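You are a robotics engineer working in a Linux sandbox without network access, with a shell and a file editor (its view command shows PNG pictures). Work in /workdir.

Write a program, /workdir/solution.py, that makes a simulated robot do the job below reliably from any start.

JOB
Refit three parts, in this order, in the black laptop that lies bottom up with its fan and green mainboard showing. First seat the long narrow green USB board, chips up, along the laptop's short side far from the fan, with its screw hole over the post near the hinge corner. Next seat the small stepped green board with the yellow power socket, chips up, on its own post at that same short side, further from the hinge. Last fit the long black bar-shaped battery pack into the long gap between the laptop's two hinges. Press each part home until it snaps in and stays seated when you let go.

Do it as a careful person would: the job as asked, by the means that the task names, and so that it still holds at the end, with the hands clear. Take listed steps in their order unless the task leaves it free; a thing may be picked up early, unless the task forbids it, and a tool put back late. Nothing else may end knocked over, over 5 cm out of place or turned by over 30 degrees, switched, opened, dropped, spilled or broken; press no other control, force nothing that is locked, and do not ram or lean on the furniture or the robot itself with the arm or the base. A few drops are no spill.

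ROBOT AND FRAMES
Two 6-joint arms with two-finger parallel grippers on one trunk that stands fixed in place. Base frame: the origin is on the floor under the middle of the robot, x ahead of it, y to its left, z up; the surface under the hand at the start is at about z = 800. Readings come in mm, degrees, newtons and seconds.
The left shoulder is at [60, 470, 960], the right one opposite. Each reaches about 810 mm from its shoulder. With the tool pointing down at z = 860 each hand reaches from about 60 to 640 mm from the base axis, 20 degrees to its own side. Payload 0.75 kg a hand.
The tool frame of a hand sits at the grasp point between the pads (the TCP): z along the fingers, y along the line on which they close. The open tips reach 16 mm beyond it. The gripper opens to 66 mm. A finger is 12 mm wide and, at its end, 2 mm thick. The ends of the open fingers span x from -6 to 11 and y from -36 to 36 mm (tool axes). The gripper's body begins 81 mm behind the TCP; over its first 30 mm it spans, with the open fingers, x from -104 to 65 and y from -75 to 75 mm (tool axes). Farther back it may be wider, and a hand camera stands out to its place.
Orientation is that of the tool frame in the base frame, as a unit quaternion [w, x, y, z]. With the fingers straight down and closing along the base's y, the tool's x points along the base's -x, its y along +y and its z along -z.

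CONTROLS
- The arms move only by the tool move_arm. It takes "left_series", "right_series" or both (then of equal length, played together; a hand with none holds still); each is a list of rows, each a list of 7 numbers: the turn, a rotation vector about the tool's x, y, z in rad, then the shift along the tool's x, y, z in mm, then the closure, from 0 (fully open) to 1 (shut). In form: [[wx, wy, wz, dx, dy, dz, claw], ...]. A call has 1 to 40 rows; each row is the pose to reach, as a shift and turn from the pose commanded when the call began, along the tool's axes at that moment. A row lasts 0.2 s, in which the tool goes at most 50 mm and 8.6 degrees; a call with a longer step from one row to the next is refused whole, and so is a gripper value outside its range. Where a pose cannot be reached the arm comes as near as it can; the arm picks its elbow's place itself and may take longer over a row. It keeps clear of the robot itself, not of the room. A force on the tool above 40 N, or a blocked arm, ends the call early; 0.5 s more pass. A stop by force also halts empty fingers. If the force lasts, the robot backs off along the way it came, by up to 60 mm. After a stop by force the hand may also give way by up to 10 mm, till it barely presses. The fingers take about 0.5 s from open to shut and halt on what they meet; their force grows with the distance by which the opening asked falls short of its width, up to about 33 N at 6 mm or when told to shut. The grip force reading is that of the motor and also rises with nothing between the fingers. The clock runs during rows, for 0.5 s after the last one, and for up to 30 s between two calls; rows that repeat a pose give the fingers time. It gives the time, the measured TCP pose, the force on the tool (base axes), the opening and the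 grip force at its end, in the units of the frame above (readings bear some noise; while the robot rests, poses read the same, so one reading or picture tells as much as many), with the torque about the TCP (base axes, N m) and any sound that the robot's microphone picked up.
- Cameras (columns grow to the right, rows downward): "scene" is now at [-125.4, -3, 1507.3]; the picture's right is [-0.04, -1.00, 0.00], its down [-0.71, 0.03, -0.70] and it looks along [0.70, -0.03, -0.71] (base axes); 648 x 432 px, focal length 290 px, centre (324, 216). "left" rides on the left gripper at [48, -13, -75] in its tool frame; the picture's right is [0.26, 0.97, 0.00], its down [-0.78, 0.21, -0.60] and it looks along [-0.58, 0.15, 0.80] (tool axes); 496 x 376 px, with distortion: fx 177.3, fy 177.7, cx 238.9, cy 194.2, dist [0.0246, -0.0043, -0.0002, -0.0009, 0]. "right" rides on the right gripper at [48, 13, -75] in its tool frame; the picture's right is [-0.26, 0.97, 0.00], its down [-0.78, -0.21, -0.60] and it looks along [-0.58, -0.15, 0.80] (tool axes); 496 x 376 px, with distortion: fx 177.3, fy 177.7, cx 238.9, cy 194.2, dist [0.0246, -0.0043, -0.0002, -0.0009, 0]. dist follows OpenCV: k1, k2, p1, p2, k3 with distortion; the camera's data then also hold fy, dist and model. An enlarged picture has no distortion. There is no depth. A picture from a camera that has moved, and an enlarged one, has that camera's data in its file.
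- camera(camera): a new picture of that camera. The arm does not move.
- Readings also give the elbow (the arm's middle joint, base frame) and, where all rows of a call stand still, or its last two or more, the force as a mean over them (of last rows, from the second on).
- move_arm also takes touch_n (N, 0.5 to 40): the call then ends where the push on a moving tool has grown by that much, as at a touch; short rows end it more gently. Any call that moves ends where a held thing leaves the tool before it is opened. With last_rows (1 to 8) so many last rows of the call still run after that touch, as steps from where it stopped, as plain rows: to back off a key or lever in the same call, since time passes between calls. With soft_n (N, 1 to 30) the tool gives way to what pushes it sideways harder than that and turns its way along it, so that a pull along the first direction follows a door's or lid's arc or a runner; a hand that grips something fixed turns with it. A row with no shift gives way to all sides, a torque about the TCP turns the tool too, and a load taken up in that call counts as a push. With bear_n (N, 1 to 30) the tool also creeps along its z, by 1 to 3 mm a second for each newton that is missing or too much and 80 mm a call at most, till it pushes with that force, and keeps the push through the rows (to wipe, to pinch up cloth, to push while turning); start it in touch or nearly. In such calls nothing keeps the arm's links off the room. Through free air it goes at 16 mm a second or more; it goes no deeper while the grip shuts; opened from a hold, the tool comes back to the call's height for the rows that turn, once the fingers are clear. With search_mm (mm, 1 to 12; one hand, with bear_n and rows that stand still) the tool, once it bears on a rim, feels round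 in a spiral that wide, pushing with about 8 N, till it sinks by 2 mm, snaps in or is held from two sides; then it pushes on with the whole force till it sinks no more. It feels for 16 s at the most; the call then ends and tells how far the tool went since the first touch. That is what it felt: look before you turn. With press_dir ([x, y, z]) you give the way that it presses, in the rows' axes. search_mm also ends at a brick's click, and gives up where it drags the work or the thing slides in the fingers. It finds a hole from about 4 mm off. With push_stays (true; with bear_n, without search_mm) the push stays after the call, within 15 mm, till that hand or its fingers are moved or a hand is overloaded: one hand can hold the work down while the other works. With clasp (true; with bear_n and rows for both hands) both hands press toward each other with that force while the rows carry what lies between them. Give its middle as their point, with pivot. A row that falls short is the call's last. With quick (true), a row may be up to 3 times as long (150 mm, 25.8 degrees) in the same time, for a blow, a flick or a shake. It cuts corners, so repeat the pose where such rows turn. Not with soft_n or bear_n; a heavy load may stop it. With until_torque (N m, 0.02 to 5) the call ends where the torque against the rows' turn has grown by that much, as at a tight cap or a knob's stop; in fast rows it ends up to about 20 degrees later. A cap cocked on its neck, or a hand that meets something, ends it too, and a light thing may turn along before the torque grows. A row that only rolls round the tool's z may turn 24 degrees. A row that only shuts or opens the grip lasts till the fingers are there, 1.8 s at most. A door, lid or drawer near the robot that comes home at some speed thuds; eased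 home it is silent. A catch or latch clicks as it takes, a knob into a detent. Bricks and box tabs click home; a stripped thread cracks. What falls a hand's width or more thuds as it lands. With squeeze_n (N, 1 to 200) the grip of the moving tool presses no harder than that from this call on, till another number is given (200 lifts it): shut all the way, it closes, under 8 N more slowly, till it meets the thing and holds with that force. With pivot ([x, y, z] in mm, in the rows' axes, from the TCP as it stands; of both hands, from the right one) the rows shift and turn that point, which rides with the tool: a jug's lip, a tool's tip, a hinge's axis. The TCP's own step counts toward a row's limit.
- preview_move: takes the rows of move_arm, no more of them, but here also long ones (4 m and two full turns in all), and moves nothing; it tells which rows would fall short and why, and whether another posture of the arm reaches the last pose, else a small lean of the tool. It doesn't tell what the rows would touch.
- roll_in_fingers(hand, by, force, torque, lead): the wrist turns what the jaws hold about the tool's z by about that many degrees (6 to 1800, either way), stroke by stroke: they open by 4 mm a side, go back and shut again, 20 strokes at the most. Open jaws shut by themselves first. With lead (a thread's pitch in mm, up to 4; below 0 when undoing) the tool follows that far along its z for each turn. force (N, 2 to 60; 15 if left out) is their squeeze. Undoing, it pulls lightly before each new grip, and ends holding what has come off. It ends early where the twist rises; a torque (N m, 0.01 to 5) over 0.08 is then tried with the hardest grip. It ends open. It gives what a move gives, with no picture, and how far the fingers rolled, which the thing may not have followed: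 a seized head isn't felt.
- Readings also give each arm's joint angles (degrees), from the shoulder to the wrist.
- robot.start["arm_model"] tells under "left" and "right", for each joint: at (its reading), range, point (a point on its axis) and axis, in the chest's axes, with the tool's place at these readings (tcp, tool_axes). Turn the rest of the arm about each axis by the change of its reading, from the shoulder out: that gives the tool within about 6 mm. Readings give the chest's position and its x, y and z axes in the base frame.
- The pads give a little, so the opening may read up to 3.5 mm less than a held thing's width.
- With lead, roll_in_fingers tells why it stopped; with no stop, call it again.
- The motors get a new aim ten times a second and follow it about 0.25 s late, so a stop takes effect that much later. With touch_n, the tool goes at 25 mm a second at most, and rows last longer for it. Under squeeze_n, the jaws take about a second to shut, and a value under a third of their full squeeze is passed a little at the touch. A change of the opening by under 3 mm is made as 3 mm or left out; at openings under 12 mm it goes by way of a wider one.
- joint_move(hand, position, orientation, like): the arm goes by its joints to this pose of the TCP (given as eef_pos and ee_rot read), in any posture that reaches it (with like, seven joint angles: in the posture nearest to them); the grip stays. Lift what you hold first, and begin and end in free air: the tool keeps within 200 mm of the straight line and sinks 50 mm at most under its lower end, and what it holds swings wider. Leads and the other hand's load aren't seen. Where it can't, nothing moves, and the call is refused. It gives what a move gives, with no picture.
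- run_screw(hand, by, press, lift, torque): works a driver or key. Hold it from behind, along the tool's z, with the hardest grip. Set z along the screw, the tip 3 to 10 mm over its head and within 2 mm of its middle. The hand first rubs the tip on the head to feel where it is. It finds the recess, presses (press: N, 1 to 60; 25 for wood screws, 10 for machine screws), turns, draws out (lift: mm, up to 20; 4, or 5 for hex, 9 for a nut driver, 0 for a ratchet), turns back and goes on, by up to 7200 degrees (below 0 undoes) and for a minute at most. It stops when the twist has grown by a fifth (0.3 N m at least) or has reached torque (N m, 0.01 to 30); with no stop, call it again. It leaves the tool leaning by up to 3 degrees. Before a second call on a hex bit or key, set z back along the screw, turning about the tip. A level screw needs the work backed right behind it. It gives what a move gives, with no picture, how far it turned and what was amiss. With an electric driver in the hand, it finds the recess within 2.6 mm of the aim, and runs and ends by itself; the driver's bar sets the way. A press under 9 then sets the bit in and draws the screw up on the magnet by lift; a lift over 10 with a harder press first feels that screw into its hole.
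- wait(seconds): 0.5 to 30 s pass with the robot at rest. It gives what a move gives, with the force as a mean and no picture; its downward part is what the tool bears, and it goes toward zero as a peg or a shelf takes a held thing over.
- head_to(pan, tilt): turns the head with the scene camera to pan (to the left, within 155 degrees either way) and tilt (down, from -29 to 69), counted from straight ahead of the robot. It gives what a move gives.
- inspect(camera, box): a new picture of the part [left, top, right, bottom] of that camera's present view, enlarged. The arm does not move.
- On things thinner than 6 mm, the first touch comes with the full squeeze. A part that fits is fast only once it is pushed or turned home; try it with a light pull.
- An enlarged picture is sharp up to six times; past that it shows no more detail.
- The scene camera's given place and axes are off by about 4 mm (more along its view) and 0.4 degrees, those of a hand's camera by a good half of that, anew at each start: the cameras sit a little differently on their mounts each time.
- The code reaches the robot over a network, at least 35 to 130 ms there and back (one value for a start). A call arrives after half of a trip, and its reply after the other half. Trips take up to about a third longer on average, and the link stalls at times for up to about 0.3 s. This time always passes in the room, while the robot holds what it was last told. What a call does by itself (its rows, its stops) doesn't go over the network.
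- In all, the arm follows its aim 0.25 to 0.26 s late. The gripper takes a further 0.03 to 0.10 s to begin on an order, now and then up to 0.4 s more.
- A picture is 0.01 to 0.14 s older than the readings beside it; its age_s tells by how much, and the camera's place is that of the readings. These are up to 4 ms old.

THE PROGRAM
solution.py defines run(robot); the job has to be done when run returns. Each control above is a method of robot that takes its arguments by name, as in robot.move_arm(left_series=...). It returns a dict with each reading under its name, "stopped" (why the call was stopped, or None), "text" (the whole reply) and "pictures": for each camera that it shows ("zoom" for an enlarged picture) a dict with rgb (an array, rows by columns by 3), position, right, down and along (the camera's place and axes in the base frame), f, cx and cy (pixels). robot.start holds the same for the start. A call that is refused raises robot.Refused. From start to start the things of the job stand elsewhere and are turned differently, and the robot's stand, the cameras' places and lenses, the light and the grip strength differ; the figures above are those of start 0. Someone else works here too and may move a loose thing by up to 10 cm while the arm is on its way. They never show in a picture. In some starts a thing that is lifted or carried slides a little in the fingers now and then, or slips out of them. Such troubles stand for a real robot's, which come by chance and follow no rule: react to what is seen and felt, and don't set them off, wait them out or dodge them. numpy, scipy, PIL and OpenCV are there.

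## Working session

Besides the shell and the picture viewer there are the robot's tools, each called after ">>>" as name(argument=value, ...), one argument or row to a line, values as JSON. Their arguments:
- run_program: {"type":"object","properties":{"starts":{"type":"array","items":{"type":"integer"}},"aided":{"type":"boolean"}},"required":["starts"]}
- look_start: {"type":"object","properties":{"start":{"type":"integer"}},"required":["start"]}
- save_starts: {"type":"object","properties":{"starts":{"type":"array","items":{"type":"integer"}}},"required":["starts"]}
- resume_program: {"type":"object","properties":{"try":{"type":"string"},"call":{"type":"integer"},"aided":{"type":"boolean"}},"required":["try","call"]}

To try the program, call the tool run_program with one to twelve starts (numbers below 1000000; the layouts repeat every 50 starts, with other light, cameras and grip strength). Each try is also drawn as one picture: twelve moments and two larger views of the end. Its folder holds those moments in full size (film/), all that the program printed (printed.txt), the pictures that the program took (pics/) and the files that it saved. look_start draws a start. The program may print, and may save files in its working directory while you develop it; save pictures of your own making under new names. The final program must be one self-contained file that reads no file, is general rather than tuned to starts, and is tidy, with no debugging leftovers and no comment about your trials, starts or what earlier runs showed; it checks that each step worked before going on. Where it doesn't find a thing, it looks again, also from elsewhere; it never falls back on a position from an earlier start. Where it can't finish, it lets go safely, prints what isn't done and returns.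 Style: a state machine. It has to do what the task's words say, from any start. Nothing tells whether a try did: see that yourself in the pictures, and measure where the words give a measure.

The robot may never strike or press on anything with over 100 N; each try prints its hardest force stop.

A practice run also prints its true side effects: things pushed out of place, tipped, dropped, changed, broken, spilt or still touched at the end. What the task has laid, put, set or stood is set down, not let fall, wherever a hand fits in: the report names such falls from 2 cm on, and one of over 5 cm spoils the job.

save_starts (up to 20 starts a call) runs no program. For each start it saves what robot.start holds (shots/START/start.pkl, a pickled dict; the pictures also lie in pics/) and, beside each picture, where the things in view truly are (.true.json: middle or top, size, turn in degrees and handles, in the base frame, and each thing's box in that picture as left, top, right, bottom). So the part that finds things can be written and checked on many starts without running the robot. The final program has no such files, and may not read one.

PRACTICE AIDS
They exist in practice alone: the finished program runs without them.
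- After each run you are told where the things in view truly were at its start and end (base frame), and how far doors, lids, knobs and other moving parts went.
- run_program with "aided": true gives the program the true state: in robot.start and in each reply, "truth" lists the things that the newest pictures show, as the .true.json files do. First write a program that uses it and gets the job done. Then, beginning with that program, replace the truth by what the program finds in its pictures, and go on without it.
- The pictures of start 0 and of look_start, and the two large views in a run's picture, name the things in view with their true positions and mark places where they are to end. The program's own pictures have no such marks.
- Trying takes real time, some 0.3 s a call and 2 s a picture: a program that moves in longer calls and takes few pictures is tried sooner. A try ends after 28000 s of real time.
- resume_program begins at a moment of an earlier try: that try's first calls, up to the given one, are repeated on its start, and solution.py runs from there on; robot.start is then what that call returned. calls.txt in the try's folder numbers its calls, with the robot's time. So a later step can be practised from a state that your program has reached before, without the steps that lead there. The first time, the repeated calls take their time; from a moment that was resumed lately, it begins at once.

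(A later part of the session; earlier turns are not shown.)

```bash
cd /workdir && sed -n 330,600p solution.py
```

```text
    dx, dy = edge_directions(picture, inv(picture.camera) @ plane, half, grain)
    eye = (inv(plane) @ picture.camera)[:3, 3]
    matches, results = {}, []
    for yaw in np.linspace(-turn, turn, 2 * int(np.radians(turn) * model.radius / grain / 2.5 + 1) + 1):
        turned = flat(0, 0, 0, yaw)
        points, normals = apply(turned, model.points - model.centre), apply(turned, model.normals)
        points = eye + (points - eye) * eye[2] / (eye[2] - points[:, 2:])
        cells = np.clip(np.round(points[:, :2] / grain).astype(int) + half - reach, 0, 2 * (half - reach))
        sectors = np.round(np.arctan2(normals[:, 1], normals[:, 0]) * 8 / np.pi + 8 * (model.sign > 0)) % 16
        total = np.zeros((2 * reach + 1,) * 2, np.float32)
        for (u, v), key in zip(cells, zip(sectors * np.pi / 8, model.channel)):
            if key not in matches:
                match = np.maximum(dx[..., key[1]] * np.cos(key[0]) + dy[..., key[1]] * np.sin(key[0]), 0) ** 3
                match = match.astype(np.float32) + cv2.dilate(match.astype(np.float32), None)
                matches[key] = match - 0.7 * cv2.blur(match, (15, 15))
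            total += matches[key][v:v + 2 * reach + 1, u:u + 2 * reach + 1]
        for _ in range(keep):
            _, score, _, (u, v) = cv2.minMaxLoc(total)
            results.append((score, (u - reach) * grain, (v - reach) * grain, yaw))
            cv2.circle(total, (u, v), 4, -1e6, -1)
    best = []
    for _, x, y, yaw in sorted(results, reverse=True):
        if len(best) < keep and all(np.hypot(x - a, y - b) > 4 * grain or 20 < abs(yaw - c) < 340 for a, b, c in best):
            best.append((x, y, yaw))
    return [plane @ flat(x, y, 0, yaw) @ pose(-model.centre) for x, y, yaw in best]


# ---------------------------------------------------------------- the robot

class Link:
    """The robot's controls, with a record of the snaps and pops that its microphone has heard."""

    def __init__(self, robot):
        self.robot, self.start, self.sounds = robot, robot.start, []

    def __call__(self, control, **arguments):
        try:
            reply = getattr(self.robot, control)(**arguments)
        except self.robot.Refused as refusal:
            raise Trouble(f"{control} was refused: {refusal}")
        self.sounds += re.findall("snap|pop", str(reply.get("heard")))
        return reply

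    def enlarge(self, name, camera, point, zoom):
        """An enlarged picture round a point, from the named camera that now has the given frame."""
        lens = self.start["pictures"][name]
        size = np.array(lens["rgb"].shape[1::-1])
        x, y, z = apply(inv(camera), point)
        half = size / zoom / 2
        middle = np.clip(np.array([x, y]) / max(z, 1) * lens["f"] + (lens["cx"], lens["cy"]), half, size - half)
        box = [int(edge) for edge in (*(middle - half), *(middle + half))]
        return Picture(self("inspect", camera=name, box=box)["pictures"]["zoom"])


TOE = np.array([-2.5, 0, 16])       # the fingertips' low corner, in tool axes
HEEL = np.array([-104, 0, -81])     # that of the gripper's body
FINGER_HULLS = (
    np.vstack([corners(-3.3, 8.3, -0.7, 2.6, 16.5, 16.5), corners(-21, 19, 3, 25, -35, -35)]),
    corners(-21, 22, 2, 29, -62, -31), corners(-30, 10, 2, 33, -85, -50))


def hand(toe, yaw, lean, roll=0):
    """A tool pose that leans, fingers first, toward yaw, with the camera in front and the tips' low corner at toe."""
    return flat(*toe, yaw) @ tilt(roll, -lean) @ tilt(180, 0) @ pose(-TOE)


class Arm:
    """One arm: its kinematics, moves that lead the joints by their friction, and the hand's camera."""

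    JOINTS = [0, 1, 3, 4, 5, 6]
    FRICTION = np.radians([0.12, 1.25, 0.4, 0.15, 0.2, 0.1])
    TREMOR = np.radians([0.08, 0.2, 0.25, 0.25, 0.2, 0.25])
    STIFFNESS = 1000 * np.array([100, 230, 230, 70, 80, 20])
    WEIGHTS = np.array([1, 1, 1, 200, 200, 200.0])
    MARGIN = np.radians(2)
    BLOCKED = 14        # N; an upward force reading against which the hand goes no lower

    def __init__(self, link, side):
        self.link, self.side = link, side
        model, chest = link.start["arm_model"][side], np.array(link.start["chest position"])
        self.zero, self.limits = np.radians(model["at"])[self.JOINTS], np.radians(model["range"])[self.JOINTS]
        self.pivots = np.array(model["point"])[self.JOINTS] + chest
        self.axes = np.array(model["axis"])[self.JOINTS]
        self.axes /= np.linalg.norm(self.axes, axis=1)[:, None]
        self.home = pose(model["tcp"] + chest, Rotation.from_matrix(np.transpose(model["tool_axes"])).as_matrix())
        self.note(link.start)
        self.aim, self.closure = self.joints.copy(), 0.0
        self.band = np.c_[np.zeros(6), self.FRICTION]
        self.doubt = np.array([np.diag([0.02, 0.25 * friction]) ** 2 for friction in self.FRICTION])
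        self.eye = inv(self.pose) @ camera_frame(link.start["pictures"][side])

    def forward(self, joints):
        """The tool's pose and its Jacobian."""
        frame, pivots, axes = np.eye(4), [], []
        for pivot, axis, turn in zip(self.pivots, self.axes, rot(self.axes * (joints - self.zero)[:, None])):
            pivots.append(apply(frame, pivot))
            axes.append(frame[:3, :3] @ axis)
            frame = frame @ pose(pivot - turn @ pivot, turn)
        frame = frame @ self.home
        return frame, np.vstack([np.cross(axes, frame[:3, 3] - np.array(pivots)).T, np.transpose(axes)])

    def solve(self, target, joints, rounds=40):
        """Joint angles for a tool pose near the given ones, or None."""
        for _ in range(rounds):
            frame, jacobian = self.forward(joints)
            miss = np.r_[target[:3, 3] - frame[:3, 3], rotvec(target @ inv(frame))] * self.WEIGHTS
            if np.abs(miss).max() < 0.01:
                return joints
            jacobian *= self.WEIGHTS[:, None]
            step = np.linalg.solve(jacobian.T @ jacobian + np.eye(6) * (1 + 0.05 * miss @ miss), jacobian.T @ miss)
            joints = np.clip(joints + step, *self.limits.T)
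        return None

    def bearing(self, point):
        """The direction from the shoulder to a point, in degrees."""
        x, y = point - self.pivots[1, :2]
        return np.degrees(np.arctan2(y, x))

    def posture(self, target):
        """Elbow-up joint angles for a tool pose, or None."""
        waist = np.radians(self.bearing(target[:2, 3])) * self.axes[0, 2]
        for roll in (0, -2.2, 2.2):
            joints = self.solve(target, np.array([waist, 0.6, 1.3, 0, 1.1, roll]), 80)
            if joints is not None and joints[4] > 0:
                return joints
        return None

    def bend(self, *targets, joints=None):
        """The elbow's least bend in degrees through some tool poses; less if the wrist is cramped, 0 out of reach."""
        least = np.pi
        for target in targets:
            joints = self.posture(target) if joints is None else self.solve(target, joints, 80)
            if joints is None or np.abs(self.limits - joints[:, None]).min() < self.MARGIN:
                return 0.0
            least = min(least, joints[2], 2.5 * joints[4], 4 * np.abs(self.limits[5] - joints[5]).min())
        return np.degrees(max(least, 0))

    def above(self, target, height):
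        """A tool pose that much higher, and nearer to the shoulder as far as the reach asks for it."""
        turn, least = np.radians(self.bearing(target[:2, 3])), min(self.bend(target) - 2, 45)
        for back in (0, 0.15, 0.3, 0.6):
            higher = pose(height * np.array([-back * np.cos(turn), -back * np.sin(turn), 1])) @ target
            if self.bend(higher) > max(least, 0):
                break
        return higher

    def note(self, reply):
        self.opening = reply[self.side + "_grip_width"]
        self.force = np.array(reply.get(self.side + "_mean force", reply[self.side + "_wrist_force"]))
        joints = np.radians(reply[self.side + "_joint angles"])[self.JOINTS]
        frame, jacobian = self.forward(joints)
        self.joints = joints + np.linalg.pinv(jacobian[:3]) @ (reply[self.side + "_eef_pos"] - frame[:3, 3])
        self.pose = self.forward(self.joints)[0]

    def send(self, aims, rest=2):
        """Command a series of joint angles."""
        poses = [self.forward(self.aim)[0]]
        for aim in aims:
            last, target = poses[-1], self.forward(aim)[0]
            step = inv(last) @ target
            count = int(max(np.linalg.norm(step[:3, 3]) / 45, angle(step) / 8)) + 1
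            poses += [blend(last, target, (k + 1) / count) for k in range(count)]
        poses += poses[-1:] * rest
        for first in range(0, len(poses) - 1, 40):
            steps = [inv(poses[first]) @ target for target in poses[first + 1:first + 41]]
            rows = [[*rotvec(step).tolist(), *step[:3, 3].tolist(), float(self.closure)] for step in steps]
            reply = self.link("move_arm", **{self.side + "_series": rows})
            self.note(reply)
            if reply["stopped"]:
                self.aim = self.joints.copy()
                self.doubt[:, 0, 0] += (0.5 * self.FRICTION) ** 2
                raise Trouble(f"the {self.side} arm was stopped: {reply['stopped']}")
        self.aim = aims[-1]

    def follow(self, path):
        """Lead the joints along a series of angles, each by its friction band."""
        if self.force[2] > self.BLOCKED and self.forward(path[-1])[0][2, 3] < self.pose[2, 3] - 2 < TABLE + 60:
            raise Trouble("the hand has come down on something")
        before, turned, way, aims = self.joints, self.joints, np.zeros(6), []
        for joints in path:
            moving = np.abs(joints - turned) > self.TREMOR / 4
            way, turned = np.where(moving, np.sign(joints - turned), way), np.where(moving, joints, turned)
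            aims.append(joints + self.band[:, 0] + way * self.band[:, 1])
        self.send(aims)
        self.learn(self.joints - before, way)

    def learn(self, travel, way):
        """Update each joint's band (middle, half width) from how far it trails its command."""
        self.doubt[:, 0, 0] += (0.05 * np.abs(travel).max()) ** 2 + (self.TREMOR / 3) ** 2
        for k, (band, doubt) in enumerate(zip(self.band, self.doubt)):
            row = np.array([1, way[k]])
            surprise = self.aim[k] - self.joints[k] - row @ band
            if way[k] and (abs(travel[k]) > 0.001 or surprise * way[k] > 0):
                gain = doubt @ row / (row @ doubt @ row + self.TREMOR[k] ** 2)
                band += gain * surprise
                doubt -= np.outer(gain, row @ doubt)
        self.band[:, 1] = np.clip(self.band[:, 1], 0.4 * self.FRICTION, 2 * self.FRICTION)

    def move(self, target, step=25.0):
        """Go straight to a tool pose."""
        change = inv(self.pose) @ target
        count = int(max(np.linalg.norm(change[:3, 3]) / step, angle(change) / min(7, step))) + 1
        path = [self.joints]
        for k in range(count):
            path.append(self.solve(blend(self.pose, target, (k + 1) / count), path[-1]))
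            if path[-1] is None:
                raise Trouble("the way is out of reach")
        self.follow(path[1:])

    def swing(self, target):
        """Go through free air to a far or much turned tool pose."""
        goal = self.posture(target)
        if goal is None:
            raise Trouble("the place is out of reach")
        count = int(np.max(np.abs(goal - self.joints) / np.radians([4, 4, 4, 7, 7, 7]))) + 1
        self.follow(np.linspace(self.joints, goal, count + 1)[1:])

    def nudge(self, target):
        """A small step toward a tool pose that leaves alone the joints that would gain little."""
        weights = np.array([1, 1, 0.6, 50, 50, 50])
        jacobian = self.forward(self.joints)[1] * weights[:, None]
        miss = np.r_[target[:3, 3] - self.pose[:3, 3], rotvec(target @ inv(self.pose))] * weights
        options = []
        for choice in range(64):
            used = jacobian * [choice >> k & 1 for k in range(6)]
            step = np.linalg.solve(used.T @ used + 100 * np.eye(6), used.T @ miss)
            options.append((np.sum((miss - used @ step) ** 2) + 0.25 * np.sum((used * self.TREMOR) ** 2), step))
        self.follow([self.joints + min(options, key=lambda option: option[0])[1]])

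    def settle(self, target):
        """Go to a tool pose and correct until the readings agree with it."""
        for _ in range(6):
            miss = target[:3, 3] - self.pose[:3, 3]
            if np.hypot(*miss[:2]) < 0.7 and abs(miss[2]) < 2 and angle(inv(self.pose) @ target) < 0.8:
                break
            if np.linalg.norm(miss) > 5:
                self.move(target, step=10)
            else:
                self.nudge(target)

    def lean_on(self, joints, force):
        """Make the joints' springs, at these angles, give a force at the tool over and above their friction."""
        wind = self.forward(joints)[1][:3].T @ force / self.STIFFNESS
        way = np.tanh(10 * wind / np.abs(wind).max())
        self.send([joints + self.band[:, 0] + way * self.band[:, 1] + wind], rest=3)

    def grip(self, opening):
        self.closure = max(1 - opening / 66, 0)
        self.send([self.aim], rest=5)

    def look(self, point, zoom):
        """An enlarged picture round a point, with the fingers masked."""
        picture = self.link.enlarge(self.side, self.pose @ self.eye, point, zoom)
        picture.camera = self.pose @ self.eye
        for hull in FINGER_HULLS:
            for side in (1, -1):
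                picture.hide(apply(self.pose, (hull + (0, self.opening / 2, 0)) * (1, side, 1)))
        return picture

    def calibrate(self):
        """Measure where the camera sits relative to the open fingertips; tells whether they were clearly seen."""
        picture = self.link.enlarge(self.side, self.eye, (2.5, 0, 14), 2.2)
        picture.camera = self.eye
        share, tips = refine(picture, Fingers(self.opening), np.eye(4), (3, 3, 3, 0.1, 0.1, 0.1),
                             reaches=(24, 18, 12, 8, 5, 3, 2))
        if share > 0.7:
            self.eye = inv(tips) @ self.eye
        return share > 0.7


# ---------------------------------------------------------------- the things
```

```bash
cd /workdir && sed -n 600,900p solution.py
```

```text
# ---------------------------------------------------------------- the things

class Thing:
    """Something that the cameras can recognise by its drawing."""

    # Shares of its edges: enough to search no further, to know it anywhere, to know it where it is expected.
    SURE, CLEAR, LEAST = 0.78, 0.68, 0.6

    def __init__(self, name, shapes, spacing, lies=()):
        self.name, self.grain = name, 0.7 * spacing
        self.model, self.sketch = Model(shapes, spacing), Model(shapes, 3 * spacing)
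        self.lies = ((0, 0, 0), *lies)      # how it may have come to rest: two tilts and the rise of its middle

    def upright(self, place):
        """A place without its tilt."""
        return flat(*apply(place, self.model.centre), heading(place)) @ pose(-self.model.centre)

    def find(self, picture, guess, spread, **options):
        share, place = self.match(picture, guess, spread, **options)
        if share < self.LEAST:
            raise Trouble(f"the {self.name} is not where it was")
        return place

    def match(self, picture, guess, spread, prior=None, span=10, turn=8):
        """The share of its edges that a picture confirms, and its place; the search widens while that is poor."""
        share, place = refine(picture, self.model, guess, spread, prior)
        chance = np.random.default_rng(0)
        for trial in range(43):
            if share > self.SURE or trial >= 3 and share > self.CLEAR:
                break
            if trial < 3:
                start = self.shifted(picture, guess, self.model.centre, (0, 7, -7)[trial], 0, 0)
                starts = search(picture, self.sketch, start, span, turn, self.grain)
            elif trial % 4 == 3:
                start = self.shifted(picture, guess, self.model.centre, *chance.normal(0, (7, 8, 8)))
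                starts = search(picture, self.sketch, start, span, turn, self.grain, keep=1)
            else:
                starts = [self.shifted(picture, place, chance.choice(self.model.points), *chance.normal(0, (7, 6, 6)))]
            for start in starts:
                fit = refine(picture, self.model, start, LOOSE, reaches=(10, 8, 6, 4, 3, 2, 2))
                if fit[0] > share + 0.03:
                    share, place = fit
        return share, place

    @staticmethod
    def shifted(picture, place, pivot, height, about_x, about_y):
        """A place tilted about a pivot and raised along the line of sight through it."""
        toward = picture.camera[:3, 3] - apply(place, pivot)
        tilted = place @ pose(pivot) @ tilt(about_x, about_y) @ pose(-pivot)
        return pose(toward * height / max(toward[2], 50)) @ tilted


class Part(Thing):
    """A thing to be fitted, and how to handle it."""

    def __init__(self, name, shapes, spacing, *, seat, hulls, toe, yaw, lean, opening, width, spot, play, berths,
                 firm=False, zoom=1.3, lies=()):
        super().__init__(name, shapes, spacing, lies)
        self.seat = seat                                    # its frame in the laptop
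        self.hulls = [corners(*hull) for hull in hulls]     # boxes round it, the body first
        self.toe, self.yaw, self.lean = toe, yaw, lean      # where and how the fingers take it
        self.opening, self.width = opening, width           # the grip before and after shutting
        self.spot = spot                                    # where a fingertip can press it
        self.play = play                                    # how far off its seat it may come down
        self.berths = [flat(x, y, 0) for x, y in berths]    # where beside the laptop it can be laid down
        self.firm = firm                                    # whether it is pushed home through the grip
        self.zoom = zoom                                    # of a picture that shows it with enough of the laptop
        foot = pose((*toe[:2], 0))                          # a board may be let go canted, which lengthens the reach
        self.cants = [foot @ tilt(*cant) @ inv(foot) for cant in (CANTS[:1] if firm else CANTS)]

    def misfit(self, error):
        """How far, sideways and upward, it is from its seat at this error."""
        shifts = apply(error, self.hulls[0]) - self.hulls[0]
        centre = shifts.mean(axis=0)
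        return max(np.hypot(*centre[:2]), 0.6 * np.hypot(*shifts[:, :2].T).max()), centre[2]


LOOSE, KNOWN = (8, 8, 8, 5, 5, 5), (3, 3, 2, 1.5, 1.5, 3)
CANTS = ((0, 0), (4, 0), (-4, 0), (8, 0), (-8, 0), (8, -3), (-8, -3), (12, -3), (-12, -3))
LAPTOP = Thing("laptop", LAPTOP_SHAPES, 2)
LAPTOP_SIZE, LAPTOP_FLOOR, LAPTOP_RIM, LAPTOP_TOP = np.array([118, 170]), 12, 15.5, 18
BESIDE = ((-90, -215), (-40, -215), (10, -215))
PLUG = (26, 13, 8)      # the end of the battery's plug
PARTS = [
    # The boards sit so near the laptop's rim that the fingers have to let go of them before the press.
    Part("USB board", USB_SHAPES, 1, seat=flat(-78.15, -142.35, 12.7), hulls=[(-33, 80, -28, 9, 0, 5)],
         toe=(-9, -19.4, 2.6), yaw=0, lean=35, opening=23, width=13, spot=(28, -10, 1), play=1.2, berths=BESIDE),
    Part("power socket board", JACK_SHAPES, 0.7, seat=flat(40.75, -143.85, 10.3), hulls=[(-40, 5, -25, 5, 0, 6)],
         toe=(-32, -13.7, 2.9), yaw=0, lean=35, opening=30, width=19.4, spot=(-22, -10, 5.3), play=1.1, berths=BESIDE,
         lies=[(35, 0, 6), (-35, 0, 6)]),
    # The battery is lowered a little off the wall of its gap.
    Part("battery pack", BATTERY_SHAPES, 1, seat=flat(-109, -0.3, 7.2),
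         hulls=[(-10, 10, -114, 114, 0, 18), (0, 26, 1, 25, 4, 12)],
         toe=(0, -5, 8), yaw=-90, lean=25, opening=36, width=18.5, spot=(0, 0, 18), play=0.8, berths=[(-175, 0)],
         firm=True, zoom=1.05, lies=[(0, -25, 2), (0, -90, 1)]),
]


# ---------------------------------------------------------------- the job

class Job:
    """The state machine: each state does one step, checks it and returns the next state."""

    PARKS = {"left": (430, 380, 1040), "right": (430, -330, 1040)}
    VIEWS = ((480, -170), (450, 170))
    ATTEMPTS = 10           # setbacks borne for one part
    TOUCH = 9               # N; an upward force reading beyond the joints' friction
    EASY = 48               # degrees; the elbow's bend from which the arm is not near its stretch
    DETOUR = 10             # degrees of that bend which a change of hands has to gain
    ROOM = 30               # from a part's middle to the laptop, within which the fingers may meet its wall
    CARRY = LAPTOP_TOP + 14

    def __init__(self, robot):
        self.link = Link(robot)
        self.arms = {side: Arm(self.link, side) for side in self.PARKS}
        self.arm = self.arms["right"]
        self.todo = list(PARTS)
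        self.surveyed = {}      # rough places of the things
        self.laptop = None      # the laptop, the present part and the table under it by the working hand's camera
        self.place = None
        self.ground = None
        self.grasp_pose = None  # the tool in the part's frame, as planned
        self.held = None        # the part in the tool's frame, while it is gripped
        self.span = None        # the fingers' opening in that grip
        self.cant = None        # how it is tilted over its seat
        self.berth = None       # where on the table the part can be laid down
        self.clear = False      # whether it was found flat on the table, with room round it
        self.relayed = False    # whether it is on its way to the other hand
        self.pressed = False    # whether it has been pressed since it was laid on its seat
        self.setbacks = 0

    @property
    def part(self):
        return self.todo[0]

    @property
    def seat(self):
        return self.laptop @ self.part.seat

    @property
    def snapped(self):
        return self.link.sounds[-1:] == ["snap"]

    def run(self):
        state = self.prepare
        while state:
            try:
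                state = state()
            except Trouble as trouble:
                self.set_back(f"{state.__name__}: {trouble}")
                state = self.recover if self.setbacks < self.ATTEMPTS + 5 else None
        print("Not done: " + ", ".join(part.name for part in self.todo) if self.todo else "All three parts are seated.")

    def set_back(self, reason):
        print(reason)
        self.setbacks += 1

    # ---- states

    def prepare(self):
        """Take both hands out of the head camera's way and measure their cameras."""
        for arm in self.arms.values():
            for lean in (55, 65, 45):
                self.park(arm, lean)
                if arm.calibrate():
                    break
        return self.survey

    def survey(self):
        """Find the laptop and the parts with the head camera."""
        self.link("head_to", pan=(0, 12, -12)[self.setbacks % 3], tilt=50)
        camera = camera_frame(self.link("camera", camera="scene")["pictures"]["scene"])

        def look(point, zoom):
            return self.link.enlarge("scene", camera, point, zoom)

        for thing in (LAPTOP, *self.todo):
            stops = [(500, 30, 2)] if thing is LAPTOP else [(*stop, 5) for stop in self.last_seen(thing)]
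            stops += [(*view, 3) for view in self.VIEWS]
            if not any(self.spot(thing, look, *stop) for stop in stops):
                if thing is LAPTOP:
                    raise Trouble("the laptop is not in sight")
                if thing is self.part:
                    return self.seek
            self.laptop = self.surveyed[LAPTOP]
        return self.plan

    def seek(self):
        """Look for the part from close by, with the hands' cameras."""
        for x, y in (*self.last_seen(self.part), self.seat[:2, 3], *self.VIEWS):
            views = [(arm, flat(x, y, TABLE + 90, arm.bearing((x, y)) + turn) @ hand((-50, 0, 0), 0, 35))
                     for arm in self.arms.values() for turn in (-30, 30)]
            arm, view = max(views, key=lambda option: option[0].bend(option[1]))
            if not arm.bend(view):
                continue
            self.change_to(arm)
            arm.swing(view)
            arm.grip(66)
            if self.spot(self.part, lambda point, zoom: arm.look(point, zoom / 3), x, y, 4.5):
                return self.plan
        raise Trouble(f"the {self.part.name} is not in sight")

    def plan(self):
        """Choose the arm and its lean; where no arm reaches both the part and its seat, choose a place between."""
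        if self.part not in self.surveyed:
            return self.recover
        self.laptop, self.place = self.surveyed[LAPTOP], self.surveyed[self.part]
        if self.part.firm and self.place[2, 2] < 0.5:
            return self.roll_back
        start = self.part.upright(self.place)
        merit, arm, self.grasp_pose = self.choose_grasp(start, self.seat, self.part.cants)
        self.relayed, self.pressed = False, False
        for berth in self.laptop @ self.part.berths:
            if merit < self.EASY - self.DETOUR:
                first = self.choose_grasp(start, berth, self.part.cants[:1])
                second = self.choose_grasp(berth, self.seat, self.part.cants)
                detour = min(first[0], second[0]) - self.DETOUR
                if detour > merit:
                    merit, (_, arm, self.grasp_pose), self.berth, self.relayed = detour, first, berth, True
        if arm is None:
            raise Trouble(f"the {self.part.name} is out of reach")
        self.change_to(arm)
        return self.approach

    def approach(self):
        """Bring the hand over the part and find it with the hand's camera."""
        arm, part = self.arm, self.part
        grasp = part.upright(self.place) @ self.grasp_pose
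        arm.swing(arm.above(grasp, 110))
        arm.move(arm.above(grasp, 55))
        arm.grip(part.opening + 20)
        centre = apply(self.place, part.model.centre)
        self.place = part.find(arm.look(centre, 1.8), self.place, LOOSE, span=45, turn=15)
        self.clear = self.gap(centre) > self.ROOM and self.place[2, 2] > np.cos(np.radians(11))
        return self.grasp if self.clear else self.inspect

    def grasp(self):
        """Lower the open fingers round the part and shut them."""
        arm, part = self.arm, self.part
        arm.grip(part.opening)
        self.steer(self.sight_grasp, clear=8, tolerance=1.6, heights=(-0.9, 0.9))
        arm.grip(0)
        if abs(arm.opening - part.width) > 2.6:
            raise Trouble(f"the fingers missed the {part.name}")
        self.sight_grasp()
        self.held, self.span = inv(arm.pose) @ self.place, arm.opening
        if self.snapped:
            return self.release
        ground = self.place if self.clear else self.laptop
        self.ground = ground @ flat(*(inv(ground) @ arm.pose)[:2, 3], 0, -heading(ground))
        if self.clear and not self.relayed:
            self.berth = self.place
        elif self.berth is None:
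            self.berth = self.laptop @ part.berths[0]
        return self.lay_down if self.relayed else self.carry

    def carry(self):
        """Bring the part over its seat."""
        over = up(self.CARRY) @ self.level(self.seat)
        self.transport(over @ self.choose_cant(over) @ inv(self.held))
        return self.land

    def land(self):
        """Lower the part on to its seat and, if it bears that, push it home through the grip."""
        part, self.cant, self.pressed = self.part, None, False
        for tries_left in (2, 1, 0):
            self.steer(self.sight_seat, clear=6, tolerance=part.play, heights=(-5, 2))
            if not part.firm or self.push() or not tries_left:
                break
            self.arm.move(self.arm.above(self.arm.pose, 8), step=4)
        return self.release

    def release(self):
        """Let go and rise. The grip on a seated part is slackened first, since a jolt can spring it out."""
        arm = self.arm
        self.place, self.held = arm.pose @ self.held, None
        if self.snapped:
            arm.grip(arm.opening - 1)
        arm.grip(self.part.opening)
        arm.move(arm.above(arm.pose, 25), step=6)
        return self.inspect

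    def inspect(self):
        """With the hand off the part, decide whether it is done, needs a press or has to be laid anew."""
        self.arm.grip(self.part.opening + 10)
        self.surveyed[self.part], self.clear = self.place, False
        across, height = self.sight_lying()
        if self.snapped:
            if across > 3 or height > 3:
                raise Trouble(f"the {self.part.name} was heard to snap in but is not seen in its seat")
            return self.next_part
        square = abs(heading(inv(self.seat) @ self.place)) < 4 + self.setbacks
        if across < 2.5 and height < 4 and square and not self.pressed:
            return self.press
        self.set_back(f"the {self.part.name} lies loose, {across:.0f} mm from its seat")
        if self.setbacks >= self.ATTEMPTS:
            return self.finish
        end = self.berth if self.relayed else self.seat
        _, arm, self.grasp_pose = self.choose_grasp(self.place, end, self.part.cants, hovering=True)
        return self.grasp if arm else self.recover
```

```bash
cd /workdir && sed -n 900,1179p solution.py; cat mk; cat ss; cat lg
```

```text
    def press(self):
        """Press the part home with the shut fingertips."""
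        arm, tip, self.pressed = self.arm, self.choose_tip(), True
        arm.settle(up(15) @ self.place @ tip)
        self.sight_lying()
        arm.grip(0)
        arm.settle(up(6) @ self.place @ tip)
        for height in (3, 0, -2):
            if arm.force[2] < self.TOUCH and not self.snapped:
                arm.nudge(up(height) @ self.place @ tip)
        self.push()
        arm.move(arm.above(arm.pose, 25), step=6)
        return self.inspect

    def next_part(self):
        self.todo.pop(0)
        self.link.sounds.clear()
        self.setbacks, self.berth = 0, None
        self.arm.move(self.arm.above(self.arm.pose, 60))
        return self.plan if self.todo else self.finish

    def lay_down(self):
        """Set the held part down on the table."""
        self.set_down(self.level(self.berth) @ self.grasp_pose)
        return self.recover

    def topple(self):
        """Stand a board that has rolled on to its socket in the fingers on the table, and tip it back chips up."""
        arm, part, pivot = self.arm, self.part, pose(self.part.toe)
        self.held, self.span = self.held @ pivot @ tilt(90, 0) @ inv(pivot), arm.opening
        tools = [up(10) @ self.level(berth) @ hand(part.toe, part.yaw, 30, roll)
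                 for roll in (-30, -22) for berth in (self.berth, *self.laptop @ part.berths)]
        self.set_down(max(tools, key=lambda tool: min(self.ease(arm, tool, joints=arm.joints), self.EASY)))
        arm.grip(24)
        arm.move(pose(15 * self.berth[:3, 1] + (0, 0, 6)) @ arm.pose, step=4)
        return self.recover

    def roll_back(self):
        """Roll a battery that lies on its side upright again, by sweeping the shut fingers against its plug."""
        part = self.part

        def tool(ahead, height):
            plug = flat(*apply(self.place, PLUG), heading(self.place @ tilt(0, 90)))
            return plug @ hand((ahead, 0, height), part.yaw, part.lean)

        arm = max(self.arms.values(), key=lambda arm: arm.bend(tool(-70, 50), tool(30, -8)))
        self.change_to(arm)
        self.set_back(f"the {part.name} lies on its side")
        arm.swing(tool(-70, 50))
        self.sight_laptop(self.wide_view())
        self.place = self.laptop @ inv(self.surveyed[LAPTOP]) @ self.place
        arm.grip(0)
        arm.settle(tool(-22, -8))
        arm.move(tool(25, -8), step=4)
        return self.recover

    def recover(self):
        """Get the hand free and look at everything anew."""
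        arm = self.arm
        if self.held is not None:
            arm.grip(0)
            if arm.opening > 2 and self.setbacks < self.ATTEMPTS + 2:
                if self.snapped:
                    return self.release
                return self.lay_down if arm.opening > self.span - 3 else self.topple
            self.surveyed[self.part], self.held = arm.pose @ self.held, None
        self.withdraw(arm)
        return self.survey if self.todo and self.setbacks < self.ATTEMPTS else self.finish

    def finish(self):
        """Take the hands clear."""
        for arm in self.arms.values():
            self.withdraw(arm)

    # ---- moves that the states share

    def park(self, arm, lean=55):
        arm.swing(flat(*self.PARKS[arm.side], 180) @ tilt(180, -lean))

    def withdraw(self, arm):
        """Take a hand from wherever it is to its parking place."""
        if arm.pose[2, 3] < TABLE + 60:
            if arm.closure == 1:
                arm.grip(arm.opening + 7)
            arm.move(arm.above(arm.pose, 30), step=8)
        if arm.pose[2, 3] < TABLE + 120:
            arm.move(arm.above(arm.pose, 60))
        self.park(arm)

    def change_to(self, arm):
        if arm is not self.arm:
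            self.withdraw(self.arm)
            self.arm = arm

    def transport(self, goal):
        """Lift the held part just clear of the laptop and bring the tool over a goal."""
        arm = self.arm
        arm.move(arm.above(arm.pose, max(self.CARRY - self.clearance(arm.pose), 0)), step=8)
        self.check_grip()
        arm.move(up(self.CARRY - self.clearance(goal)) @ goal, step=20)
        self.check_grip()

    def set_down(self, tool):
        """Lower the held part, under a tool pose, until it touches the table."""
        arm, goal = self.arm, up(-self.clearance(tool)) @ tool
        self.transport(goal)
        arm.settle(up(10) @ goal)
        for height in range(6, -16, -2):
            if arm.force[2] < self.TOUCH:
                arm.nudge(up(height) @ goal)
        self.surveyed[self.part], self.held = arm.pose @ self.held, None

    def steer(self, sight, clear, tolerance, heights):
        """Come down on the goal that sight measures; below the height clear, only while in line with it."""
        arm = self.arm
        for count in range(30):
            goal, across, height = sight()
            slack = 1 + count / 20
            touching = height < clear and arm.force[2] > self.TOUCH
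            down = heights[0] * slack < height < heights[1] * slack + (1 if touching else 0)
            if self.snapped or down and across < tolerance * slack:
                return
            if height > clear + 14:
                arm.settle(up(clear + 8) @ goal)
            elif height > clear + 3 or across > 3 * tolerance or touching:
                arm.settle(up(clear) @ goal)
            elif across > tolerance * slack:
                arm.nudge(up(max(height, 3.5)) @ goal)
            else:
                arm.nudge(up(max(height - 3, 0)) @ goal)
        raise Trouble("the hand does not come down where it should")

    def push(self):
        """Press down ever harder until the part snaps in, then ease off to a light touch; tells whether it did."""
        arm, down = self.arm, -self.laptop[:3, 2]
        start = arm.joints
        for newtons in range(4, 29, 3):
            if self.snapped or np.linalg.norm(arm.force) > 33:
                break
            arm.lean_on(start, newtons * down)
        arm.lean_on(arm.joints, down)
        return self.snapped

    # ---- choices and checks

    def gap(self, points):
        """How far points lie outside the laptop's outline."""
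        return (np.abs(apply(inv(self.laptop), points)[..., :2]) - LAPTOP_SIZE).max(axis=-1)

    def crowding(self, tool):
        """How far the open fingers, at a tool pose beside the laptop, would reach into its wall or the table."""
        finger = np.linspace(*np.split(FINGER_HULLS[0], 2), 50).reshape(-1, 3) + (0, self.part.opening / 2, 0)
        points = apply(tool, np.vstack([finger, finger * (1, -1, 1)]))
        heights = apply(inv(self.laptop), points)[:, 2]
        return -min(self.gap(points[heights < LAPTOP_RIM]).min(initial=0), 3 * heights.min())

    def level(self, place):
        """The frame on the table under a place, level as the working hand sees it."""
        return flat(*(place - self.ground)[:2, 3], 0) @ self.ground @ flat(0, 0, 0, heading(place))

    def clearance(self, tool):
        """How high the held part's lowest corner is over the table at a tool pose."""
        return apply(inv(self.level(tool)) @ tool @ self.held, self.part.hulls[0])[:, 2].min()

    def ease(self, arm, *tools, joints=None):
        """The elbow's least bend through some tool poses; 0 where out of reach or the gripper's body would touch."""
        for tool in tools:
            heel = apply(tool, HEEL)
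            if apply(inv(self.laptop), heel)[2] < 4 + LAPTOP_TOP * (self.gap(heel) < 8):
                return 0.0
        return arm.bend(*tools, joints=joints)

    def choose_grasp(self, start, end, cants, hovering=False):
        """The merit, arm and grasp that best take the part from one place to another; hovering: with the hand there."""
        part, options = self.part, []
        arms, joints = ([self.arm], self.arm.joints) if hovering else (self.arms.values(), None)
        beside = hovering and 0 < self.gap(apply(start, part.model.centre)) < self.ROOM
        rolls = (0, 6, -6, 12, -12) if self.setbacks else (0,)
        sidesteps = (0, 0.5, -0.5, 1, -1) if beside else (0,)
        for arm, lean, roll, side in product(arms, (15, 25, 30, 35, 38, 41), rolls, sidesteps):
            grasp = hand(part.toe, part.yaw + 14 * side, lean, roll) @ pose((0, 3.2 * np.sign(side), 0))
            cost = 2 * abs(roll) + abs(lean - part.lean) / 20 + abs(side) + 20 * beside * self.crowding(start @ grasp)
            for cant in cants if self.ease(arm, start @ grasp, joints=joints) else ():
                ease = self.ease(arm, start @ grasp, up(2) @ end @ cant @ grasp, joints=joints)
                if ease:
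                    options.append((min(ease, self.EASY) - cost - angle(cant) + ease / 1000, arm, grasp))
                if ease > self.EASY:
                    break
        return max(options, key=lambda option: option[0], default=(-99, None, None))

    def choose_cant(self, seat):
        """The least tilt of the held part over its seat that the arm's reach asks for."""
        part, arm = self.part, self.arm
        eases = [self.ease(arm, up(2) @ seat @ cant @ inv(self.held), joints=arm.joints) for cant in part.cants]
        if not any(eases):
            raise Trouble(f"the {part.name} cannot be brought to its seat as it is held")
        return part.cants[np.argmax(np.minimum(eases, self.EASY) - [angle(cant) for cant in part.cants])]

    def choose_tip(self):
        """The tool's pose, in the part's frame, in which the arm best presses it."""
        part, arm, options = self.part, self.arm, []
        spot = apply(inv(self.laptop) @ self.place, part.spot)
        for turn, lean in product(range(-50, 51, 10), (part.lean, 40, 44, 47)):
            tool = self.laptop @ hand(spot, part.yaw + turn, lean)
            ease = self.ease(arm, tool, joints=arm.joints)
            options.append((min(ease, self.EASY + 10) - abs(turn) / 10 - lean / 3, tool))
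        return inv(self.place) @ max(options, key=lambda option: option[0])[1]

    def check_grip(self):
        if self.arm.opening < self.span - 3:
            raise Trouble(f"the {self.part.name} has slipped in the fingers")

    # ---- looks

    def last_seen(self, thing):
        return [apply(self.surveyed[thing], thing.model.centre)[:2]] if thing in self.surveyed else []

    def spot(self, thing, look, x, y, zoom):
        """Search the view round x, y for a thing and note its place; tells whether it is there."""
        whole, middle = thing is LAPTOP, thing.model.centre
        view = look((x, y, TABLE), zoom)
        for option in search(view, thing.sketch, flat(x, y, TABLE), 850 / zoom, 180, 3 if whole else 1.5):
            picture = look(apply(option, middle), 4 if whole else 6)
            for *tilts, rise in thing.lies:
                rested = tilt(*tilts) @ pose(-middle)
                share, place = thing.match(picture, option @ pose(middle) @ rested, LOOSE, span=6)
                if share > thing.CLEAR:
                    eye, centre = picture.camera[:3, 3], apply(place, middle)
                    height = TABLE + middle[2] + rise + (0 if whole else LAPTOP_FLOOR * (self.gap(centre) < 0))
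                    centre = eye + (centre - eye) * (height - eye[2]) / (centre - eye)[2]
                    usual = flat(*centre, heading(place @ inv(rested))) @ rested
                    askew = angle(inv(usual) @ place) > 15
                    self.surveyed[thing] = pose(centre, place[:3, :3]) @ pose(-middle) if askew else usual
                    return True
        return False

    def sight_grasp(self):
        """Look at the part; gives the tool's goal and how far, sideways and upward, the fingers are from it."""
        arm, part = self.arm, self.part
        self.place = part.find(arm.look(apply(self.place, part.model.centre), 1.6), self.place, KNOWN, turn=15)
        miss = apply(inv(self.place) @ arm.pose, TOE) - apply(self.grasp_pose, TOE)
        return self.place @ self.grasp_pose, np.hypot(*miss[:2]), miss[2]

    def wide_view(self):
        """A picture of the part with enough of the laptop."""
        middle = apply(self.place, self.part.model.centre)
        inward = self.laptop[:3, 3] - middle
        return self.arm.look(middle + 18 * inward / np.linalg.norm(inward), self.part.zoom)

    def sight_laptop(self, picture):
        for hull in self.part.hulls:
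            picture.hide(apply(self.place, hull))
        self.laptop = LAPTOP.find(picture, self.laptop, LOOSE, span=45)

    def sight_seat(self):
        """Look at the held part; gives the tool's goal and how far, sideways and upward, the part is from its seat."""
        self.check_grip()
        part, self.place = self.part, self.arm.pose @ self.held
        picture = self.wide_view()
        self.place = part.find(picture, self.place, KNOWN)
        self.held = inv(self.arm.pose) @ self.place
        self.sight_laptop(picture)
        if self.cant is None:
            self.cant = self.choose_cant(self.seat)
        tips = apply(part.seat @ self.cant @ inv(self.held), [TOE + (0, side * part.width / 2, 0) for side in (1, -1)])
        rise = max(LAPTOP_RIM - tips[:, 2].min(), -apply(self.cant, part.hulls[0])[:, 2].min())
        goal = self.seat @ up(rise) @ self.cant
        return goal @ inv(self.held), *part.misfit(inv(goal) @ self.place)

    def sight_lying(self):
        """Look at the part where it lies; gives how far, sideways and upward, it is from its seat."""
        self.sight_laptop(self.wide_view())
        picture = self.arm.look(apply(self.place, self.part.model.centre), 1.8)
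        self.place = self.part.find(picture, self.place, KNOWN, prior=self.seat)
        return self.part.misfit(inv(self.seat) @ self.place)


def run(robot):
    Job(robot).run()
#!/bin/bash
cd /workdir; cat src/{a_head,b_shapes,c_vision,d_arm,e_job}.py "$@" > solution.py; cp solution.py /tmp/sol_check.py; (cd /tmp; python3 -c "import sol_check")
#!/bin/bash
r=$1; shift
for s in "$@"; do echo "#### $s"; ./lg $r $s | awk '/heard/{print "   snap"; next} /OFFSET|DROP|>>>|^plan|^tip|^end/{print; next} /^grasp_pose/{gp=$0} /^cant/{c=$0} /== release/{print "   rel("n"):",last,c; next} /== (carry|lay_down)/{if(ng)print "   grasp("ng"):",last,gp; ng=0; next} /== land/{n=0} /== grasp/{ng=0} /== inspect/{ins=1;next} / g /{ng++} / [sg] /{n++; if(ins){print "   lie:",$0; ins=0}; last=$0}' | sed 's/ F \[[^]]*\]//; s/ now .*//; s/land: the right arm was stopped: stopped in row/row/' | cut -c1-135; done
#!/bin/bash
# lg run start from to
sed 's/  */ /g; s/\[ /[/g; s/ \]/]/g; s/\. / /g; s/\.\]/]/g; s/power socket board/jack/; s/battery pack/bat/; s/USB board/usb/' runs/$1_start$2/log.txt | cut -c1-150 | awk -v a="$3" -v b="$4" 'a==""||$0~a{p=1} p&&b!=""&&$0~b{exit} p'
```

>>> run_program(
  starts=[153,166],
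)

```text
start 153: the program ran to its end; ended at 305 s after 242 calls; force stops 0; side effects: none; picture: runs/058_start153/film.png
truly, at the start (base frame, mm): opened laptop middle [534.0, 197.0, 814.0], turned -93.0 degrees; laptop battery pack middle [333.0, 200.0, 809.0], turned -90.0 degrees; cooling fan middle [506.0, 310.0, 814.0], turned to -0.0 degrees (shut 0.0, open 360.0); laptop lid middle [543.0, 197.0, 803.0], turned to -0.0 degrees (shut 0.0, open 135.0); usb board middle [460.0, -99.0, 803.0], turned -90.0 degrees; clock battery middle [593.0, 358.0, 819.0], turned -93.0 degrees; power jack board middle [578.0, -92.0, 803.0], turned -90.0 degrees
truly, at the end (base frame, mm): opened laptop middle [534.0, 197.0, 814.0], turned -93.0 degrees; cooling fan middle [506.0, 310.0, 814.0], turned to 0.0 degrees (shut 0.0, open 360.0); laptop battery pack middle [433.0, 202.0, 816.0], turned -92.0 degrees; clock battery middle [593.0, 359.0, 819.0], turned -93.0 degrees; laptop lid middle [542.0, 197.0, 803.0], turned to -0.0 degrees (shut 0.0, open 135.0); wireless card middle [662.0, -248.0, 801.0], turned -78.0 degrees; usb board middle [472.0, 49.0, 815.0], turned -93.0 degrees; power jack board middle [550.0, 43.0, 814.0], turned -91.0 degrees; red tester screwdriver middle [800.0, -338.0, 811.0], turned -123.0 degrees
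truly, parts that move: cooling fan turns from 0 (shut) to 360 (open) degrees: -0 at the start, -0 to -0 on the way, 0 at the end; laptop lid turns from 0 (shut) to 135 (open) degrees: -0 at the start, -0 to -0 on the way, -0 at the end; right top drawer slides from 0 (shut) to 340 (open) mm: 0 at the start, 0 to 0 on the way, 0 at the end
All three parts are seated.

start 166: the program ran to its end; ended at 228 s after 189 calls; force stops 0; side effects: none; picture: runs/058_start166/film.png
truly, at the start (base frame, mm): opened laptop middle [539.0, 162.0, 814.0], turned -88.0 degrees; laptop battery pack middle [383.0, 200.0, 809.0], turned -90.0 degrees; cooling fan middle [502.0, 272.0, 814.0], turned to -0.0 degrees (shut 0.0, open 360.0); laptop lid middle [548.0, 162.0, 803.0], turned to -0.0 degrees (shut 0.0, open 135.0); usb board middle [510.0, -99.0, 803.0], turned -90.0 degrees; clock battery middle [586.0, 327.0, 819.0], turned -88.0 degrees; power jack board middle [628.0, -92.0, 803.0], turned -90.0 degrees
truly, at the end (base frame, mm): opened laptop middle [539.0, 162.0, 814.0], turned -88.0 degrees; cooling fan middle [502.0, 272.0, 814.0], turned to 0.0 degrees (shut 0.0, open 360.0); clock battery middle [585.0, 327.0, 819.0], turned -88.0 degrees; laptop battery pack middle [439.0, 159.0, 816.0], turned -88.0 degrees; laptop lid middle [547.0, 162.0, 803.0], turned to -0.0 degrees (shut 0.0, open 135.0); wireless card middle [712.0, -248.0, 801.0], turned -78.0 degrees; usb board middle [489.0, 9.0, 815.0], turned -88.0 degrees; power jack board middle [567.0, 9.0, 814.0], turned -87.0 degrees
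truly, parts that move: cooling fan turns from 0 (shut) to 360 (open) degrees: -0 at the start, -0 to -0 on the way, 0 at the end; laptop lid turns from 0 (shut) to 135 (open) degrees: -0 at the start, -0 to -0 on the way, -0 at the end; right top drawer slides from 0 (shut) to 340 (open) mm: 0 at the start, 0 to 0 on the way, 0 at the end
All three parts are seated.
```

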